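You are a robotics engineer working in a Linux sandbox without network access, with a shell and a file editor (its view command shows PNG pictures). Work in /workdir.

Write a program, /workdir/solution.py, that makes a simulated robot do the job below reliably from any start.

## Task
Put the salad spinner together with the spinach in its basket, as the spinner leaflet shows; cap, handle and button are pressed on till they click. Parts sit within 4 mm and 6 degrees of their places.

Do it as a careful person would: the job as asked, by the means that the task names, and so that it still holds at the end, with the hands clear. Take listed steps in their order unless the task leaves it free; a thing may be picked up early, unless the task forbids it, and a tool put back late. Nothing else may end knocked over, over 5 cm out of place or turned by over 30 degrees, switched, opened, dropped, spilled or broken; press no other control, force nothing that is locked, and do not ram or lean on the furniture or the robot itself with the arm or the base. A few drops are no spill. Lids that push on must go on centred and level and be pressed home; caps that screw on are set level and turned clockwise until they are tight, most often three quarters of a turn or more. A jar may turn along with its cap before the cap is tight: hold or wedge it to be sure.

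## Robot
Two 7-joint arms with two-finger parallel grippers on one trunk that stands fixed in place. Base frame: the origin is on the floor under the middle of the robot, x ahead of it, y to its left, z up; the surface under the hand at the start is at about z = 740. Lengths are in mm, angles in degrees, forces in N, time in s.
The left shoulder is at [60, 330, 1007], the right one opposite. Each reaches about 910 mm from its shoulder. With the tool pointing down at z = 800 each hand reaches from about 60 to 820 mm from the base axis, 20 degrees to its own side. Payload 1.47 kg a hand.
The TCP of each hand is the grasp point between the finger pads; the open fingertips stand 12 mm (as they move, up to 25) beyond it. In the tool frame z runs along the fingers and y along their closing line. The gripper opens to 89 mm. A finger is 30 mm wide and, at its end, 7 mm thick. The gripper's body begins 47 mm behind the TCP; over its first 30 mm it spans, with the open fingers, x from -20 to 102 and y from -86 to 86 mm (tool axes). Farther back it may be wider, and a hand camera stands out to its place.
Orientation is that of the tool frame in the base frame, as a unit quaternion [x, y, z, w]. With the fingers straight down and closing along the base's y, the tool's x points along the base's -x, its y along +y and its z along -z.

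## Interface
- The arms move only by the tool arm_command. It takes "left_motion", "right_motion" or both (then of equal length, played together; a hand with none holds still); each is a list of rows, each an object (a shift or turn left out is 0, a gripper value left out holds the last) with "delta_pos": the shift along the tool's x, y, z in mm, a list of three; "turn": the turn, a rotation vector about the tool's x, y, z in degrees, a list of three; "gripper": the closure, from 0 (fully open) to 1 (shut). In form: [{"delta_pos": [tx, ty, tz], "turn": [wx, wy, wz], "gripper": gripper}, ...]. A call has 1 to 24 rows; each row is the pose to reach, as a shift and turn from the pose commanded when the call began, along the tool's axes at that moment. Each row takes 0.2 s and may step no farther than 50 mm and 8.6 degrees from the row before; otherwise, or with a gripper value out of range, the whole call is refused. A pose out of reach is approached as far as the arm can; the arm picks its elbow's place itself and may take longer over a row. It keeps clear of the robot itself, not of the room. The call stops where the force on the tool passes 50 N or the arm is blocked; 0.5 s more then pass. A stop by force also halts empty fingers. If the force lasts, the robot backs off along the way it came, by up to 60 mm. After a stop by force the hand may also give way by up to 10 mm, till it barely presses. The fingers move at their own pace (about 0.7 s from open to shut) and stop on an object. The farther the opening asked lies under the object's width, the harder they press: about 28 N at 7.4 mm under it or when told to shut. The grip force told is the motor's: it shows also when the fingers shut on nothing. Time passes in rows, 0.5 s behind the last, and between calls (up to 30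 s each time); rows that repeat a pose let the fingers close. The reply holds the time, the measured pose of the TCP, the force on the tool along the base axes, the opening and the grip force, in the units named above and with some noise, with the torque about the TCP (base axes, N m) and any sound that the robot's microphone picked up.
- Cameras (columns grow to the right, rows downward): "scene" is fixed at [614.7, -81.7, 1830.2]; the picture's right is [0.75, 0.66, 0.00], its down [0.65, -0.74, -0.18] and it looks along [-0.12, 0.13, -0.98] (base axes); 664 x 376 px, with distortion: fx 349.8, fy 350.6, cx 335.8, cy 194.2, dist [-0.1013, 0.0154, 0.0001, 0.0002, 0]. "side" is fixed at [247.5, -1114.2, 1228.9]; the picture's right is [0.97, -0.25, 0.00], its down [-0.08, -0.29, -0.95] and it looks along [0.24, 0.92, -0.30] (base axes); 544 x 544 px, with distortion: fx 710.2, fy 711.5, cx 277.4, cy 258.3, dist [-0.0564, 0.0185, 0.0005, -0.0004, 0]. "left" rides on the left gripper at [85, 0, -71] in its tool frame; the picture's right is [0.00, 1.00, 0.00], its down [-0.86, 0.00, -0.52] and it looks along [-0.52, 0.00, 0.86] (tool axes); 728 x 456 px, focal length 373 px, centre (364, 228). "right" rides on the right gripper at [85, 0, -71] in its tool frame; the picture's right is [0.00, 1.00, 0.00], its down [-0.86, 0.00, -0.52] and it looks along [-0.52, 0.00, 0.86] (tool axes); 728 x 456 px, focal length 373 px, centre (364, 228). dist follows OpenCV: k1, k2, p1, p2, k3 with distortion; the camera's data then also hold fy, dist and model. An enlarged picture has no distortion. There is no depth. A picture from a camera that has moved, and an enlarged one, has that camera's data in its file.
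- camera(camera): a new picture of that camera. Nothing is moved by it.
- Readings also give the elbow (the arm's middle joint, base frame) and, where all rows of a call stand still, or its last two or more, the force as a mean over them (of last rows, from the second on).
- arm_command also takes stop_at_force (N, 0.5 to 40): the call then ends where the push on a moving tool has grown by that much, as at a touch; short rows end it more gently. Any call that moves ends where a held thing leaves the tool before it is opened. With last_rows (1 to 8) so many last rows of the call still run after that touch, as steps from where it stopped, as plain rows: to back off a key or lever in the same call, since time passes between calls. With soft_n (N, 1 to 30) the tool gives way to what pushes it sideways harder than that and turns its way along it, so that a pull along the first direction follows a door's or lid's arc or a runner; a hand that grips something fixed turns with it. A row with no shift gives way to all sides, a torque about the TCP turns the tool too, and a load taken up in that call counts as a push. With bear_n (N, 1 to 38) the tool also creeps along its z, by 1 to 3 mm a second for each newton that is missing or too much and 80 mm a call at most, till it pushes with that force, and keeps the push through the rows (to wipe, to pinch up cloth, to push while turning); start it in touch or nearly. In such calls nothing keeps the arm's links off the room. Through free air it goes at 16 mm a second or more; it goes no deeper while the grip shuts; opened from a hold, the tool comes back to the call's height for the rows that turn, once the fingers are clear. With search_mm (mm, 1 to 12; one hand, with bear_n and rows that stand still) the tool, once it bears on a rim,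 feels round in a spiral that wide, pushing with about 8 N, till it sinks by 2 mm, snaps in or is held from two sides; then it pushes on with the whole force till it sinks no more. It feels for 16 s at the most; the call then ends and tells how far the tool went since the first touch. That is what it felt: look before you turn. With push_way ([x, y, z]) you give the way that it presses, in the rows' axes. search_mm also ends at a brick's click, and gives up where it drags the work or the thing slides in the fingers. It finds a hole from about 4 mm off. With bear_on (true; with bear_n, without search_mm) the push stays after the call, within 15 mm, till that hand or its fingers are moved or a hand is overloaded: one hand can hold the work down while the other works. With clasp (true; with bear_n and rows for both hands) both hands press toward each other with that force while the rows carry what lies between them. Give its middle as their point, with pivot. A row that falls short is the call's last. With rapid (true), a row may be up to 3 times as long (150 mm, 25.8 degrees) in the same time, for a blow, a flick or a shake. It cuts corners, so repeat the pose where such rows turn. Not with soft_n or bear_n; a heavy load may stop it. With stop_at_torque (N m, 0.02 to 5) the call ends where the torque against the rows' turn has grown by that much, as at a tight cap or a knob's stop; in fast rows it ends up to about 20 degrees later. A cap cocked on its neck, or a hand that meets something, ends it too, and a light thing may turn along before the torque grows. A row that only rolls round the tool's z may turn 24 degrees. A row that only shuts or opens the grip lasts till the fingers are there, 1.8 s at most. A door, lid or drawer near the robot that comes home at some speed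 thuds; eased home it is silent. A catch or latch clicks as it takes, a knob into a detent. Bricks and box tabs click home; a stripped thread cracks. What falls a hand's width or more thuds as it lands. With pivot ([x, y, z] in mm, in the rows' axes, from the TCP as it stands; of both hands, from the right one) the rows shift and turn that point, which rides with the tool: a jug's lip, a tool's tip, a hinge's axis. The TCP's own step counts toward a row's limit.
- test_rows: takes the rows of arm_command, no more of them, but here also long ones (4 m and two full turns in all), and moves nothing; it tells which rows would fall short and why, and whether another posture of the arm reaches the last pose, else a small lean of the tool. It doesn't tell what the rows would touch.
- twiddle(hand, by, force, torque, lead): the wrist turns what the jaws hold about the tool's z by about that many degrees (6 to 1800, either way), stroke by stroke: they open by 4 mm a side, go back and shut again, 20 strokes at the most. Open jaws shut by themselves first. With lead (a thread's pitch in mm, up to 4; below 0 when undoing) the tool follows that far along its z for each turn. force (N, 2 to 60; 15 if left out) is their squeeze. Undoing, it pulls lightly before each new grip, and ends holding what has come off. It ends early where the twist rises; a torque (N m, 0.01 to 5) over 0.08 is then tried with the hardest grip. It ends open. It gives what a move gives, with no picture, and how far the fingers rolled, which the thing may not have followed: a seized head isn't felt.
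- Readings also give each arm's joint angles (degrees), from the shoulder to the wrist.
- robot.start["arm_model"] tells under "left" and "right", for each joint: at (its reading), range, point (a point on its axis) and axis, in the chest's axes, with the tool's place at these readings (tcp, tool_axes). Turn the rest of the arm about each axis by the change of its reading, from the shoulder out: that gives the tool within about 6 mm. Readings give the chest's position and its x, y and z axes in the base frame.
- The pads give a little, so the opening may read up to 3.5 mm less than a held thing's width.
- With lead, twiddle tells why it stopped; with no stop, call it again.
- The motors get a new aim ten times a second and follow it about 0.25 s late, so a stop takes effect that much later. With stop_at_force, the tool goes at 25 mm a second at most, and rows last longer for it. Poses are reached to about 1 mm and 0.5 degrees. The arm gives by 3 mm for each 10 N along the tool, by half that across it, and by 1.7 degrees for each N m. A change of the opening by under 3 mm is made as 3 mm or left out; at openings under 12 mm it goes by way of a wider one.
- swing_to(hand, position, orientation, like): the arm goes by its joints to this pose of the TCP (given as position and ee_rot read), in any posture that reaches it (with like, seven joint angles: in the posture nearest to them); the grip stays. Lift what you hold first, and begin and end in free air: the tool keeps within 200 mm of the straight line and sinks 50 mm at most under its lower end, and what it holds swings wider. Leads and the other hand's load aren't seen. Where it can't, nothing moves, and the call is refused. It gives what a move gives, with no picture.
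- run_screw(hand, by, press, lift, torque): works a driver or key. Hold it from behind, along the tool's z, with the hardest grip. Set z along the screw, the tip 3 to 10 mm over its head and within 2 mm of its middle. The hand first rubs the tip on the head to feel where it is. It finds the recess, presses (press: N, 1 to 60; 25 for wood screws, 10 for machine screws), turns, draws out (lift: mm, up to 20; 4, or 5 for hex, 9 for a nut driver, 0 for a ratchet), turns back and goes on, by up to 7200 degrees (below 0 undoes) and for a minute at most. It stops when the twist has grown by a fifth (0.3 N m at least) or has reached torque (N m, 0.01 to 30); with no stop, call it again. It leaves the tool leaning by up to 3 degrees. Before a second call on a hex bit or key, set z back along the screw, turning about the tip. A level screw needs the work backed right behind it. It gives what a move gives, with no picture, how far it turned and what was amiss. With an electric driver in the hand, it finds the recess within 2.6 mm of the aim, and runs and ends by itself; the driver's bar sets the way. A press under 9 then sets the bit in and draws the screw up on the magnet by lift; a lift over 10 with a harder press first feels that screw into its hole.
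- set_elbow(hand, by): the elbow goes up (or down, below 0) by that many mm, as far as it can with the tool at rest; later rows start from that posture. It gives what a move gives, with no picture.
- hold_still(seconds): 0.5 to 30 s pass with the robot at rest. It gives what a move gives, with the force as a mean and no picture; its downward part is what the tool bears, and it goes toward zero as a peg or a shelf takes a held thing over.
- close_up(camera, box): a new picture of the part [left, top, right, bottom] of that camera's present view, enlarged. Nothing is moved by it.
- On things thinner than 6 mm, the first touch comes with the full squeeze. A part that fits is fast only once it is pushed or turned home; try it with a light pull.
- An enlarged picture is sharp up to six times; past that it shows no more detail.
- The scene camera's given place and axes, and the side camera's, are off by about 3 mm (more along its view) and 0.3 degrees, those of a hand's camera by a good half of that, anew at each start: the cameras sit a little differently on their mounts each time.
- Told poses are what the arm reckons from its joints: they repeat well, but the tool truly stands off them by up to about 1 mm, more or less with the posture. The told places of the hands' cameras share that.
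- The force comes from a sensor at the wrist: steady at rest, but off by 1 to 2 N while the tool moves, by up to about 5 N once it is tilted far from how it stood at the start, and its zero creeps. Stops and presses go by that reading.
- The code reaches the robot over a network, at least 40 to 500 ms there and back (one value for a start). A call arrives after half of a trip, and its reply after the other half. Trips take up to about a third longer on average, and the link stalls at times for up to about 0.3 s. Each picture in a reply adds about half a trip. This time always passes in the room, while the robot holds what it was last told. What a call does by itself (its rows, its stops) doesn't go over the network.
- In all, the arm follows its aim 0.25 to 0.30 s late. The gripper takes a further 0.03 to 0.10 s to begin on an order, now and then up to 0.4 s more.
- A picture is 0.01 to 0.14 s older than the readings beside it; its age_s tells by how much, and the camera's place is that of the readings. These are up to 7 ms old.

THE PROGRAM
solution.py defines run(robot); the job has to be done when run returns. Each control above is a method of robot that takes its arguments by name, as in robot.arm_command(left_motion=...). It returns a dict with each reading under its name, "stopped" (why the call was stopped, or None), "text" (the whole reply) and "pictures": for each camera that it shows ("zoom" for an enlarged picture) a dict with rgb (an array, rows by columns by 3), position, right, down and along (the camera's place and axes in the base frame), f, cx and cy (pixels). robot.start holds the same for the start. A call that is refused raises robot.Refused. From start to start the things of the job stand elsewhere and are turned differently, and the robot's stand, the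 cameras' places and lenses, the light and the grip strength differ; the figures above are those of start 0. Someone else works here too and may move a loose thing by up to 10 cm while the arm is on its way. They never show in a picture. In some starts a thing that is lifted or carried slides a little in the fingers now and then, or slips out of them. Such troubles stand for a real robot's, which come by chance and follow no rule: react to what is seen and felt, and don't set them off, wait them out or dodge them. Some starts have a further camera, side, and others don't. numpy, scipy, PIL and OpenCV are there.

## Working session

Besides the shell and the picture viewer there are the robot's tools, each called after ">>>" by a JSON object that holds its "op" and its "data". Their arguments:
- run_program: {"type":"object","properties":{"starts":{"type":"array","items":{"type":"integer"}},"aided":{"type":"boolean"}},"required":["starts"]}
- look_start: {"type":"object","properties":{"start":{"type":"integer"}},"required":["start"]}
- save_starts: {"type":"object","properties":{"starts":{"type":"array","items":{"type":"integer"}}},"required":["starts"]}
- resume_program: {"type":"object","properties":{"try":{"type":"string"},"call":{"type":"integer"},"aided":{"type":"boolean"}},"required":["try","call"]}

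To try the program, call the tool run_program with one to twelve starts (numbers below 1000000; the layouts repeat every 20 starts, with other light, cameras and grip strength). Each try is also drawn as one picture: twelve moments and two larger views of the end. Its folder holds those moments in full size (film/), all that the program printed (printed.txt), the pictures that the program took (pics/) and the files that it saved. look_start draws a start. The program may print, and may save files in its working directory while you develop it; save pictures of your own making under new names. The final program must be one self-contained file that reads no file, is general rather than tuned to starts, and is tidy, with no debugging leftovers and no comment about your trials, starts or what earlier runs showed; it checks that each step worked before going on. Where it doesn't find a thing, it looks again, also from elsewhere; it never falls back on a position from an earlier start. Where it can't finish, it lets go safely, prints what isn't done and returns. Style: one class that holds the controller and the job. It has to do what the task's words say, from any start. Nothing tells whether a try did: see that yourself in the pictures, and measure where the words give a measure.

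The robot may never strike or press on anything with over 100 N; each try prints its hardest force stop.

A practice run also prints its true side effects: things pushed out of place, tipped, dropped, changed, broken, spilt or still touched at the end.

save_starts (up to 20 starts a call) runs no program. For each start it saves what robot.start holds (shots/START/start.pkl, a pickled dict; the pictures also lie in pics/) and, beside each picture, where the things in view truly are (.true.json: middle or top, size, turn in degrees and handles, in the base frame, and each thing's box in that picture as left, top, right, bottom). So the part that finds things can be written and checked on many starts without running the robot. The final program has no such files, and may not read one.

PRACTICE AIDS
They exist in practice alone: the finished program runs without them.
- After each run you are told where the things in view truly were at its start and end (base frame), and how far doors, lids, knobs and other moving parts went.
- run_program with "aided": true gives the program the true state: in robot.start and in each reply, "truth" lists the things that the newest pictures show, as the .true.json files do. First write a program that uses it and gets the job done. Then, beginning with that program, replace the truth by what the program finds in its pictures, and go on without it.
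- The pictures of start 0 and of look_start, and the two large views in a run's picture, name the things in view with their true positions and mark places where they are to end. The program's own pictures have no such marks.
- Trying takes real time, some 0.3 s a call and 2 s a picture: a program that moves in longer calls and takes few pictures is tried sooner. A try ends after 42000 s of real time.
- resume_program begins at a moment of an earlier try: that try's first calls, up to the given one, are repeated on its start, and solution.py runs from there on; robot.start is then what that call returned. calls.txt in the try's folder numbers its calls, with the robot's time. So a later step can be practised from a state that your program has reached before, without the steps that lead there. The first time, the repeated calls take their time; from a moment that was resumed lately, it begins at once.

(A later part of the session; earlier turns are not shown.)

>>> {"op": "run_program", "data": {"starts": [778,767,762,763,765,766,770,773,776,779]}}

```text
start 778: the program ran to its end; ended at 680 s after 384 calls; force stops 0; side effects: none; picture: runs/061_start778/film.png
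truly, at the start (base frame, mm): spinner bowl middle [609.0, -67.0, 788.0], turned 6.0 degrees; spinner basket middle [714.0, 148.0, 780.0], turned -90.0 degrees; bunch of fresh spinach middle [822.0, 353.0, 760.0], turned -165.0 degrees; bunch of fresh spinach middle [756.0, 292.0, 764.0], turned -69.0 degrees; bunch of fresh spinach middle [553.0, 110.0, 764.0], turned 30.0 degrees; drive disc middle [580.0, 252.0, 765.0], turned -90.0 degrees; spinner lid middle [701.0, -298.0, 760.0], turned -90.0 degrees; small gear middle [753.0, -440.0, 752.0], turned -90.0 degrees; crank wheel middle [528.0, -243.0, 757.0], turned -112.0 degrees; axle cap middle [639.0, -459.0, 751.0], turned -17.0 degrees; crank handle middle [522.0, -330.0, 755.0], turned 145.0 degrees; brake button middle [701.0, -426.0, 759.0], turned 50.0 degrees
truly, at the end (base frame, mm): spinner bowl middle [609.0, -67.0, 788.0], turned 6.0 degrees; spinner basket middle [609.0, -66.0, 784.0], turned -92.0 degrees; bunch of fresh spinach middle [576.0, -43.0, 771.0], turned 168.0 degrees; bunch of fresh spinach middle [635.0, -48.0, 771.0], turned -99.0 degrees; bunch of fresh spinach middle [608.0, -96.0, 771.0], turned 13.0 degrees; drive disc middle [609.0, -66.0, 835.0], turned -90.0 degrees; spinner lid middle [608.0, -67.0, 846.0], turned -90.0 degrees; small gear middle [608.0, -67.0, 847.0], turned 0.0 degrees; crank wheel middle [607.0, -110.0, 853.0], turned -88.0 degrees; axle cap middle [608.0, -109.0, 861.0], turned -1.0 degrees; crank handle middle [608.0, -131.0, 871.0], turned 99.0 degrees; brake button middle [608.0, -17.0, 855.0], turned 48.0 degrees; grey tray middle [648.0, -340.0, 745.0], turned -90.0 degrees; grey tray middle [648.0, 200.0, 745.0], turned -90.0 degrees
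Trying again: the button is no longer where it was.
The salad spinner is together.

start 767: the program ran to its end; ended at 743 s after 435 calls; force stops 0; side effects: none; picture: runs/061_start767/film.png
truly, at the start (base frame, mm): spinner bowl middle [407.0, -25.0, 788.0], turned 169.0 degrees; spinner basket middle [502.0, 197.0, 780.0], turned -88.0 degrees; bunch of fresh spinach middle [540.0, 345.0, 764.0], turned -88.0 degrees; bunch of fresh spinach middle [472.0, 324.0, 764.0], turned -28.0 degrees; bunch of fresh spinach middle [357.0, 169.0, 764.0], turned 81.0 degrees; drive disc middle [365.0, 298.0, 765.0], turned -88.0 degrees; spinner lid middle [501.0, -248.0, 760.0], turned -90.0 degrees; small gear middle [541.0, -389.0, 752.0], turned -168.0 degrees; crank wheel middle [338.0, -215.0, 757.0], turned -143.0 degrees; axle cap middle [501.0, -411.0, 751.0], turned 165.0 degrees; crank handle middle [321.0, -267.0, 755.0], turned 101.0 degrees; brake button middle [358.0, -416.0, 759.0], turned 49.0 degrees; grey tray middle [434.0, 247.0, 745.0], turned -88.0 degrees; spinner leaflet middle [742.0, 12.0, 873.0], turned -92.0 degrees; grey tray middle [448.0, -290.0, 745.0], turned -90.0 degrees
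truly, at the end (base frame, mm): spinner bowl middle [407.0, -25.0, 788.0], turned 169.0 degrees; spinner basket middle [407.0, -24.0, 784.0], turned -89.0 degrees; bunch of fresh spinach middle [433.0, -7.0, 771.0], turned -134.0 degrees; bunch of fresh spinach middle [409.0, -57.0, 771.0], turned -86.0 degrees; bunch of fresh spinach middle [381.0, -6.0, 771.0], turned 67.0 degrees; drive disc middle [407.0, -25.0, 835.0], turned -91.0 degrees; spinner lid middle [405.0, -26.0, 846.0], turned -91.0 degrees; small gear middle [406.0, -25.0, 847.0], turned -91.0 degrees; crank wheel middle [404.0, -68.0, 853.0], turned -91.0 degrees; axle cap middle [405.0, -68.0, 861.0], turned -165.0 degrees; crank handle middle [404.0, -89.0, 871.0], turned 145.0 degrees; brake button middle [406.0, 24.0, 855.0], turned 48.0 degrees; grey tray middle [434.0, 247.0, 745.0], turned -88.0 degrees; grey tray middle [448.0, -290.0, 745.0], turned -90.0 degrees
Trying again: the lid has slipped out of the fingers.
Trying again: the lid has slipped out of the fingers.
Trying again: the gear has slipped out of the fingers.
The salad spinner is together.

start 762: the program ran to its end; ended at 692 s after 425 calls; force stops 0; side effects: none; picture: runs/061_start762/film.png
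truly, at the start (base frame, mm): spinner bowl middle [498.0, 76.0, 788.0], turned 101.0 degrees; spinner basket middle [564.0, 298.0, 780.0], turned -90.0 degrees; bunch of fresh spinach middle [680.0, 473.0, 760.0], turned -104.0 degrees; bunch of fresh spinach middle [547.0, 424.0, 764.0], turned 104.0 degrees; bunch of fresh spinach middle [442.0, 260.0, 764.0], turned 158.0 degrees; drive disc middle [430.0, 402.0, 765.0], turned -90.0 degrees; spinner lid middle [551.0, -148.0, 760.0], turned -90.0 degrees; small gear middle [494.0, -296.0, 752.0], turned -99.0 degrees; crank wheel middle [381.0, -141.0, 757.0], turned 79.0 degrees; axle cap middle [542.0, -271.0, 751.0], turned -23.0 degrees; crank handle middle [359.0, -228.0, 755.0], turned 93.0 degrees; brake button middle [417.0, -257.0, 759.0], turned -34.0 degrees; grey tray middle [498.0, -190.0, 745.0], turned -90.0 degrees; grey tray middle [498.0, 350.0, 745.0], turned -90.0 degrees
truly, at the end (base frame, mm): spinner bowl middle [498.0, 76.0, 788.0], turned 101.0 degrees; spinner basket middle [499.0, 75.0, 784.0], turned -93.0 degrees; bunch of fresh spinach middle [473.0, 91.0, 771.0], turned -149.0 degrees; bunch of fresh spinach middle [497.0, 42.0, 771.0], turned 59.0 degrees; bunch of fresh spinach middle [526.0, 91.0, 771.0], turned 142.0 degrees; drive disc middle [500.0, 75.0, 835.0], turned -90.0 degrees; spinner lid middle [498.0, 74.0, 846.0], turned -90.0 degrees; small gear middle [499.0, 75.0, 847.0], turned -90.0 degrees; crank wheel middle [497.0, 32.0, 853.0], turned -90.0 degrees; axle cap middle [498.0, 32.0, 861.0], turned 6.0 degrees; crank handle middle [497.0, 11.0, 871.0], turned -82.0 degrees; brake button middle [498.0, 124.0, 855.0], turned 125.0 degrees; grey tray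 middle [500.0, -184.0, 745.0], turned -88.0 degrees; grey tray middle [498.0, 350.0, 745.0], turned -90.0 degrees; spinner leaflet middle [782.0, 34.0, 873.0], turned -92.0 degrees
Trying again: the tray's rim is caught with the handle.
Trying again: the handle must first be set down in a better pose.
The salad spinner is together.

start 763: the program ran to its end; ended at 629 s after 378 calls; force stops 0; side effects: none; picture: runs/061_start763/film.png
truly, at the start (base frame, mm): spinner bowl middle [620.0, 25.0, 788.0], turned -95.0 degrees; spinner basket middle [651.0, 256.0, 780.0], turned -85.0 degrees; bunch of fresh spinach middle [681.0, 406.0, 764.0], turned -85.0 degrees; bunch of fresh spinach middle [615.0, 381.0, 764.0], turned -25.0 degrees; bunch of fresh spinach middle [528.0, 210.0, 764.0], turned 118.0 degrees; drive disc middle [509.0, 349.0, 765.0], turned -85.0 degrees; spinner lid middle [651.0, -198.0, 760.0], turned -90.0 degrees; small gear middle [587.0, -338.0, 752.0], turned -128.0 degrees; crank wheel middle [491.0, -133.0, 757.0], turned -120.0 degrees; axle cap middle [633.0, -340.0, 751.0], turned -90.0 degrees; crank handle middle [532.0, -249.0, 755.0], turned -153.0 degrees; brake button middle [681.0, -348.0, 759.0], turned 99.0 degrees; grey tray middle [598.0, -240.0, 745.0], turned -90.0 degrees
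truly, at the end (base frame, mm): spinner bowl middle [620.0, 25.0, 788.0], turned -95.0 degrees; spinner basket middle [621.0, 25.0, 784.0], turned -99.0 degrees; bunch of fresh spinach middle [593.0, 40.0, 771.0], turned -114.0 degrees; bunch of fresh spinach middle [649.0, 41.0, 771.0], turned -55.0 degrees; bunch of fresh spinach middle [621.0, -8.0, 771.0], turned 104.0 degrees; drive disc middle [621.0, 25.0, 835.0], turned -89.0 degrees; spinner lid middle [619.0, 24.0, 846.0], turned -91.0 degrees; small gear middle [621.0, 25.0, 847.0], turned -89.0 degrees; crank wheel middle [619.0, -19.0, 853.0], turned -89.0 degrees; axle cap middle [619.0, -19.0, 861.0], turned -15.0 degrees; crank handle middle [620.0, -39.0, 871.0], turned -67.0 degrees; brake button middle [620.0, 74.0, 855.0], turned 98.0 degrees; grey tray middle [598.0, -240.0, 745.0], turned -90.0 degrees; grey tray middle [581.0, 302.0, 745.0], turned -85.0 degrees; spinner leaflet middle [878.0, 135.0, 873.0], turned -86.0 degrees
The salad spinner is together.

start 765: the program ran to its end; ended at 642 s after 404 calls; force stops 0; side effects: none; picture: runs/061_start765/film.png
truly, at the start (base frame, mm): spinner bowl middle [643.0, 36.0, 788.0], turned -94.0 degrees; spinner basket middle [708.0, 248.0, 780.0], turned -91.0 degrees; bunch of fresh spinach middle [776.0, 363.0, 764.0], turned -133.0 degrees; bunch of fresh spinach middle [684.0, 375.0, 764.0], turned -31.0 degrees; bunch of fresh spinach middle [526.0, 204.0, 764.0], turned -87.0 degrees; drive disc middle [576.0, 354.0, 765.0], turned -91.0 degrees; spinner lid middle [701.0, -198.0, 760.0], turned -90.0 degrees; small gear middle [706.0, -322.0, 752.0], turned -80.0 degrees; crank wheel middle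 [528.0, -136.0, 757.0], turned 105.0 degrees; axle cap middle [576.0, -307.0, 751.0], turned -47.0 degrees; crank handle middle [536.0, -295.0, 755.0], turned 78.0 degrees; brake button middle [626.0, -317.0, 759.0], turned 115.0 degrees; grey tray middle [648.0, -240.0, 745.0], turned -90.0 degrees; grey tray middle [643.0, 301.0, 745.0], turned -91.0 degrees
truly, at the end (base frame, mm): spinner bowl middle [643.0, 36.0, 788.0], turned -94.0 degrees; spinner basket middle [643.0, 35.0, 784.0], turned -91.0 degrees; bunch of fresh spinach middle [611.0, 48.0, 771.0], turned 30.0 degrees; bunch of fresh spinach middle [668.0, 56.0, 771.0], turned -60.0 degrees; bunch of fresh spinach middle [639.0, 3.0, 771.0], turned -105.0 degrees; drive disc middle [643.0, 35.0, 835.0], turned -90.0 degrees; spinner lid middle [642.0, 36.0, 846.0], turned -91.0 degrees; small gear middle [643.0, 35.0, 847.0], turned -90.0 degrees; crank wheel middle [642.0, -7.0, 853.0], turned -89.0 degrees; axle cap middle [642.0, -6.0, 861.0], turned 23.0 degrees; crank handle middle [642.0, -27.0, 871.0], turned 163.0 degrees; brake button middle [643.0, 86.0, 855.0], turned 144.0 degrees; grey tray middle [643.0, 301.0, 745.0], turned -91.0 degrees; grey tray middle [648.0, -240.0, 745.0], turned -90.0 degrees; spinner leaflet middle [949.0, -26.0, 873.0], turned -89.0 degrees
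Trying again: the spinach has slipped out of the fingers.
Trying again: the disc is no longer where it was.
The salad spinner is together.

start 766: the program ran to its end; ended at 587 s after 373 calls; force stops 0; side effects: none; picture: runs/061_start766/film.png
truly, at the start (base frame, mm): spinner bowl middle [494.0, -16.0, 788.0], turned -108.0 degrees; spinner basket middle [614.0, 198.0, 780.0], turned -90.0 degrees; bunch of fresh spinach middle [656.0, 345.0, 764.0], turned -90.0 degrees; bunch of fresh spinach middle [588.0, 325.0, 764.0], turned -30.0 degrees; bunch of fresh spinach middle [442.0, 137.0, 764.0], turned -141.0 degrees; drive disc middle [480.0, 302.0, 765.0], turned -90.0 degrees; spinner lid middle [601.0, -248.0, 760.0], turned -90.0 degrees; small gear middle [545.0, -418.0, 752.0], turned 115.0 degrees; crank wheel middle [466.0, -207.0, 757.0], turned -169.0 degrees; axle cap middle [489.0, -330.0, 751.0], turned -12.0 degrees; crank handle middle [434.0, -328.0, 755.0], turned -163.0 degrees; brake button middle [488.0, -378.0, 759.0], turned 105.0 degrees; grey tray middle [548.0, -290.0, 745.0], turned -90.0 degrees; grey tray middle [548.0, 250.0, 745.0], turned -90.0 degrees
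truly, at the end (base frame, mm): spinner bowl middle [494.0, -16.0, 788.0], turned -108.0 degrees; spinner basket middle [494.0, -17.0, 784.0], turned -90.0 degrees; bunch of fresh spinach middle [465.0, -4.0, 771.0], turned -135.0 degrees; bunch of fresh spinach middle [522.0, 2.0, 771.0], turned -60.0 degrees; bunch of fresh spinach middle [497.0, -54.0, 771.0], turned -155.0 degrees; drive disc middle [494.0, -16.0, 835.0], turned -90.0 degrees; spinner lid middle [494.0, -17.0, 846.0], turned -90.0 degrees; small gear middle [493.0, -17.0, 847.0], turned 90.0 degrees; crank wheel middle [493.0, -60.0, 853.0], turned -89.0 degrees; axle cap middle [493.0, -59.0, 861.0], turned -12.0 degrees; crank handle middle [494.0, -80.0, 871.0], turned -37.0 degrees; brake button middle [494.0, 33.0, 855.0], turned 104.0 degrees; grey tray middle [548.0, -290.0, 745.0], turned -90.0 degrees; grey tray middle [548.0, 250.0, 745.0], turned -90.0 degrees; spinner leaflet middle [817.0, 67.0, 873.0], turned -91.0 degrees
The salad spinner is together.

start 770: the program ran to its end; ended at 723 s after 390 calls; force stops 0; side effects: none; picture: runs/061_start770/film.png
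truly, at the start (base frame, mm): spinner bowl middle [571.0, -12.0, 788.0], turned -82.0 degrees; spinner basket middle [608.0, 198.0, 780.0], turned -90.0 degrees; bunch of fresh spinach middle [650.0, 373.0, 764.0], turned 127.0 degrees; bunch of fresh spinach middle [582.0, 325.0, 764.0], turned -30.0 degrees; bunch of fresh spinach middle [474.0, 170.0, 764.0], turned -142.0 degrees; drive disc middle [474.0, 301.0, 765.0], turned -90.0 degrees; spinner lid middle [601.0, -248.0, 760.0], turned -90.0 degrees; small gear middle [534.0, -393.0, 752.0], turned -147.0 degrees; crank wheel middle [448.0, -210.0, 757.0], turned -50.0 degrees; axle cap middle [583.0, -390.0, 751.0], turned -90.0 degrees; crank handle middle [434.0, -358.0, 755.0], turned 0.0 degrees; brake button middle [664.0, -422.0, 759.0], turned 132.0 degrees; grey tray middle [548.0, -290.0, 745.0], turned -90.0 degrees; grey tray middle [542.0, 249.0, 745.0], turned -90.0 degrees
truly, at the end (base frame, mm): spinner bowl middle [571.0, -11.0, 788.0], turned -82.0 degrees; spinner basket middle [571.0, -12.0, 784.0], turned -90.0 degrees; bunch of fresh spinach middle [543.0, 5.0, 771.0], turned 81.0 degrees; bunch of fresh spinach middle [599.0, 8.0, 771.0], turned -60.0 degrees; bunch of fresh spinach middle [571.0, -46.0, 771.0], turned -159.0 degrees; drive disc middle [571.0, -12.0, 835.0], turned -89.0 degrees; spinner lid middle [570.0, -11.0, 846.0], turned -90.0 degrees; small gear middle [571.0, -12.0, 847.0], turned -179.0 degrees; crank wheel middle [570.0, -53.0, 853.0], turned -89.0 degrees; axle cap middle [570.0, -54.0, 861.0], turned -60.0 degrees; crank handle middle [570.0, -74.0, 871.0], turned -69.0 degrees; brake button middle [570.0, 39.0, 855.0], turned 132.0 degrees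; grey tray middle [542.0, 249.0, 745.0], turned -90.0 degrees; grey tray middle [548.0, -290.0, 745.0], turned -90.0 degrees; spinner leaflet middle [841.0, 30.0, 873.0], turned -93.0 degrees
Trying again: the gear is no longer where it was.
The salad spinner is together.

start 773: the program ran to its end; ended at 684 s after 427 calls; force stops 0; side effects: none; picture: runs/061_start773/film.png
truly, at the start (base frame, mm): spinner bowl middle [632.0, 31.0, 788.0], turned 168.0 degrees; spinner basket middle [648.0, 253.0, 780.0], turned -88.0 degrees; bunch of fresh spinach middle [695.0, 365.0, 764.0], turned 98.0 degrees; bunch of fresh spinach middle [618.0, 379.0, 764.0], turned -28.0 degrees; bunch of fresh spinach middle [488.0, 210.0, 764.0], turned 32.0 degrees; drive disc middle [511.0, 353.0, 765.0], turned -88.0 degrees; spinner lid middle [651.0, -198.0, 760.0], turned -90.0 degrees; small gear middle [703.0, -340.0, 752.0], turned -90.0 degrees; crank wheel middle [498.0, -160.0, 757.0], turned -50.0 degrees; axle cap middle [658.0, -319.0, 751.0], turned -128.0 degrees; crank handle middle [532.0, -249.0, 755.0], turned -161.0 degrees; brake button middle [591.0, -319.0, 759.0], turned 108.0 degrees; grey tray middle [580.0, 303.0, 745.0], turned -88.0 degrees; grey tray middle [598.0, -240.0, 745.0], turned -90.0 degrees
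truly, at the end (base frame, mm): spinner bowl middle [632.0, 31.0, 788.0], turned 168.0 degrees; spinner basket middle [632.0, 30.0, 784.0], turned -89.0 degrees; bunch of fresh spinach middle [603.0, 49.0, 771.0], turned 82.0 degrees; bunch of fresh spinach middle [660.0, 46.0, 771.0], turned -45.0 degrees; bunch of fresh spinach middle [631.0, -1.0, 771.0], turned 15.0 degrees; drive disc middle [632.0, 31.0, 835.0], turned -90.0 degrees; spinner lid middle [631.0, 30.0, 846.0], turned -91.0 degrees; small gear middle [632.0, 31.0, 847.0], turned -90.0 degrees; crank wheel middle [630.0, -13.0, 853.0], turned -91.0 degrees; axle cap middle [631.0, -13.0, 861.0], turned -114.0 degrees; crank handle middle [630.0, -33.0, 871.0], turned 149.0 degrees; brake button middle [632.0, 80.0, 855.0], turned 108.0 degrees; grey tray middle [598.0, -240.0, 745.0], turned -90.0 degrees; grey tray middle [580.0, 303.0, 745.0], turned -88.0 degrees; spinner leaflet middle [886.0, -26.0, 873.0], turned -84.0 degrees
Trying again: the spinach is no longer where it was.
Trying again: the handle has slipped out of the fingers.
Trying again: the handle must first be set down in a better pose.
The salad spinner is together.

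start 776: the program ran to its end; ended at 793 s after 390 calls; force stops 0; side effects: none; picture: runs/061_start776/film.png
truly, at the start (base frame, mm): spinner bowl middle [461.0, 37.0, 788.0], turned 8.0 degrees; spinner basket middle [505.0, 251.0, 780.0], turned -89.0 degrees; bunch of fresh spinach middle [488.0, 378.0, 764.0], turned 2.0 degrees; bunch of fresh spinach middle [621.0, 413.0, 760.0], turned -136.0 degrees; bunch of fresh spinach middle [379.0, 215.0, 764.0], turned 13.0 degrees; drive disc middle [369.0, 352.0, 765.0], turned -89.0 degrees; spinner lid middle [501.0, -198.0, 760.0], turned -90.0 degrees; small gear middle [472.0, -334.0, 752.0], turned -102.0 degrees; crank wheel middle [359.0, -151.0, 757.0], turned 139.0 degrees; axle cap middle [373.0, -329.0, 751.0], turned 175.0 degrees; crank handle middle [383.0, -233.0, 755.0], turned 59.0 degrees; brake button middle [429.0, -361.0, 759.0], turned -117.0 degrees; grey tray middle [438.0, 301.0, 745.0], turned -89.0 degrees; grey tray middle [448.0, -240.0, 745.0], turned -90.0 degrees; spinner leaflet middle [746.0, 50.0, 873.0], turned -93.0 degrees
truly, at the end (base frame, mm): spinner bowl middle [461.0, 37.0, 788.0], turned 8.0 degrees; spinner basket middle [461.0, 37.0, 784.0], turned -87.0 degrees; bunch of fresh spinach middle [461.0, 8.0, 771.0], turned -44.0 degrees; bunch of fresh spinach middle [431.0, 48.0, 771.0], turned -167.0 degrees; bunch of fresh spinach middle [485.0, 61.0, 771.0], turned 0.0 degrees; drive disc middle [462.0, 37.0, 835.0], turned -90.0 degrees; spinner lid middle [461.0, 36.0, 846.0], turned -91.0 degrees; small gear middle [462.0, 36.0, 847.0], turned -90.0 degrees; crank wheel middle [460.0, -7.0, 853.0], turned -90.0 degrees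; axle cap middle [460.0, -7.0, 861.0], turned -174.0 degrees; crank handle middle [460.0, -28.0, 871.0], turned 128.0 degrees; brake button middle [461.0, 86.0, 855.0], turned -102.0 degrees; grey tray middle [438.0, 301.0, 745.0], turned -89.0 degrees; grey tray middle [448.0, -240.0, 745.0], turned -90.0 degrees; spinner leaflet middle [746.0, 50.0, 873.0], turned -93.0 degrees
Trying again: the cap is no longer where it was.
The salad spinner is together.

start 779: the program ran to its end; ended at 626 s after 390 calls; force stops 0; side effects: none; picture: runs/061_start779/film.png
truly, at the start (base frame, mm): spinner bowl middle [427.0, 81.0, 788.0], turned -79.0 degrees; spinner basket middle [564.0, 298.0, 780.0], turned -90.0 degrees; bunch of fresh spinach middle [610.0, 417.0, 764.0], turned -105.0 degrees; bunch of fresh spinach middle [538.0, 425.0, 764.0], turned -30.0 degrees; bunch of fresh spinach middle [451.0, 253.0, 764.0], turned -104.0 degrees; drive disc middle [430.0, 402.0, 765.0], turned -90.0 degrees; spinner lid middle [551.0, -148.0, 760.0], turned -90.0 degrees; small gear middle [607.0, -277.0, 752.0], turned 7.0 degrees; crank wheel middle [403.0, -139.0, 757.0], turned 136.0 degrees; axle cap middle [477.0, -279.0, 751.0], turned -1.0 degrees; crank handle middle [365.0, -261.0, 755.0], turned -179.0 degrees; brake button middle [554.0, -280.0, 759.0], turned 18.0 degrees; grey tray middle [498.0, -190.0, 745.0], turned -90.0 degrees; grey tray middle [498.0, 350.0, 745.0], turned -90.0 degrees
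truly, at the end (base frame, mm): spinner bowl middle [427.0, 82.0, 788.0], turned -79.0 degrees; spinner basket middle [428.0, 82.0, 784.0], turned -106.0 degrees; bunch of fresh spinach middle [401.0, 98.0, 771.0], turned -150.0 degrees; bunch of fresh spinach middle [454.0, 100.0, 771.0], turned -60.0 degrees; bunch of fresh spinach middle [426.0, 50.0, 771.0], turned -136.0 degrees; drive disc middle [428.0, 81.0, 835.0], turned -90.0 degrees; spinner lid middle [427.0, 80.0, 846.0], turned -91.0 degrees; small gear middle [428.0, 81.0, 847.0], turned 90.0 degrees; crank wheel middle [427.0, 38.0, 853.0], turned -91.0 degrees; axle cap middle [426.0, 38.0, 861.0], turned 27.0 degrees; crank handle middle [426.0, 18.0, 871.0], turned 122.0 degrees; brake button middle [428.0, 130.0, 855.0], turned 17.0 degrees; grey tray middle [498.0, 350.0, 745.0], turned -90.0 degrees; grey tray middle [498.0, -190.0, 745.0], turned -90.0 degrees
Trying again: the lid is no longer where it was.
The salad spinner is together.
```

```bash
cd /workdir && md5sum solution.py && wc solution.py && ls
```

```text
1f3805fbfd4bf3bba0ba62e8fca60e53  solution.py
 1590 10288 82651 solution.py
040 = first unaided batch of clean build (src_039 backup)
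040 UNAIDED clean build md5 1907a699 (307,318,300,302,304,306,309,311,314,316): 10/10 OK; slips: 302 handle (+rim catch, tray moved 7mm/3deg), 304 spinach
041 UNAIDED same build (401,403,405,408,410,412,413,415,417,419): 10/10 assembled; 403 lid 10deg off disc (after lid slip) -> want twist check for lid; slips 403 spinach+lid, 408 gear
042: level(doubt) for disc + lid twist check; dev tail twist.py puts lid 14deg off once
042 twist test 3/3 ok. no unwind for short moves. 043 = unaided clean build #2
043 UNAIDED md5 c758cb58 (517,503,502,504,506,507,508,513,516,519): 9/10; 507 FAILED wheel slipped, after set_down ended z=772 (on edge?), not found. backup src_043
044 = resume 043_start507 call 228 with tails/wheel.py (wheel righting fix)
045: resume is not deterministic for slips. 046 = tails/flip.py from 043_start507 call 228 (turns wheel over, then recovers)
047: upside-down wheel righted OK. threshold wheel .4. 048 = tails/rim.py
048 rim branch OK. 049 = UNAIDED clean build #3 (e2e700fa), backup src_049; starts 600..
049 UNAIDED e2e700fa (607,600,601,605,609,610,611,612,614,615): 10/10; slips: 607 lid+handle, 605 spinach, 610 button x2, 611 gear. next 050 = other ten layouts
050 UNAIDED e2e700fa (602,603,604,606,608,613,616,617,618,619): 9/10; 603 FAILED (2 spinach touching in basket counted as one; then arm stuck). slips 602 handle(+rim, tray 7mm), 606 spinach x2, 617 spinach+disc x2. tally 20 on 20
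after 050: hidden_floor growth count, crinkled(), slanted look option. 051 = tails/close.py test. (fallback: src_049 = 19/20)
051: side-by-side count OK; failed 050_603 had pushed leaflet 10mm. forced seat r=36 infeasible in 618 (artefact?)
free_seat(hand). 052 = UNAIDED clean build #4 (2a5cb8f3), backup src_052; starts 700..
061 = UNAIDED clean build #6 1f3805fb (backup src_061), starts 778,767,762,763,765,766,770,773,776,779
__pycache__
body.py
build.sh
built.py
bundle.py
cm.py
conf.pkl
dev.py
dr.py
e1.py
e2.py
e3.py
e4.py
ed.py
exp_left.py
ja.py
lg.sh
lib2.py
lib_explore.py
m_scene0.png
m_scene1.png
m_side0.png
m_side1.png
measure.py
mk.sh
models.py
mont.py
orders.pkl
p1.txt
p2.txt
p3.txt
pics
plans.py
runs
rv.py
shots
slides.py
sm.sh
solution.py
src
src_026
src_039
src_043
src_049
src_052
src_058
src_061
start0
sv.py
t1.out
t1.py
t10.py
t11.py
t12.py
t13.py
t14.py
t15.py
t16.py
t17.py
t18.py
t19.py
t2.py
t20.py
t21.py
t22.py
t23.py
t24.py
t25.py
t26.py
t27.py
t28.py
t29.py
t3.py
t30.py
t31.py
t32.py
t33.py
t34.py
t4.py
t40.py
t41.py
t42.py
t43.py
t44.py
t45.py
t5.py
t50.py
t51.py
t52.py
t53.py
t54.py
t55.py
t56.py
t57.py
t58.py
t59.py
t6.py
t60.py
t61.py
t62.py
t63.py
t64.py
t65.py
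t66.py
t7.py
t8.py
t9.py
tails
tumbled.pkl
v.png
v2.png
v3.png
v4.png
vl.py
yaws.py
```

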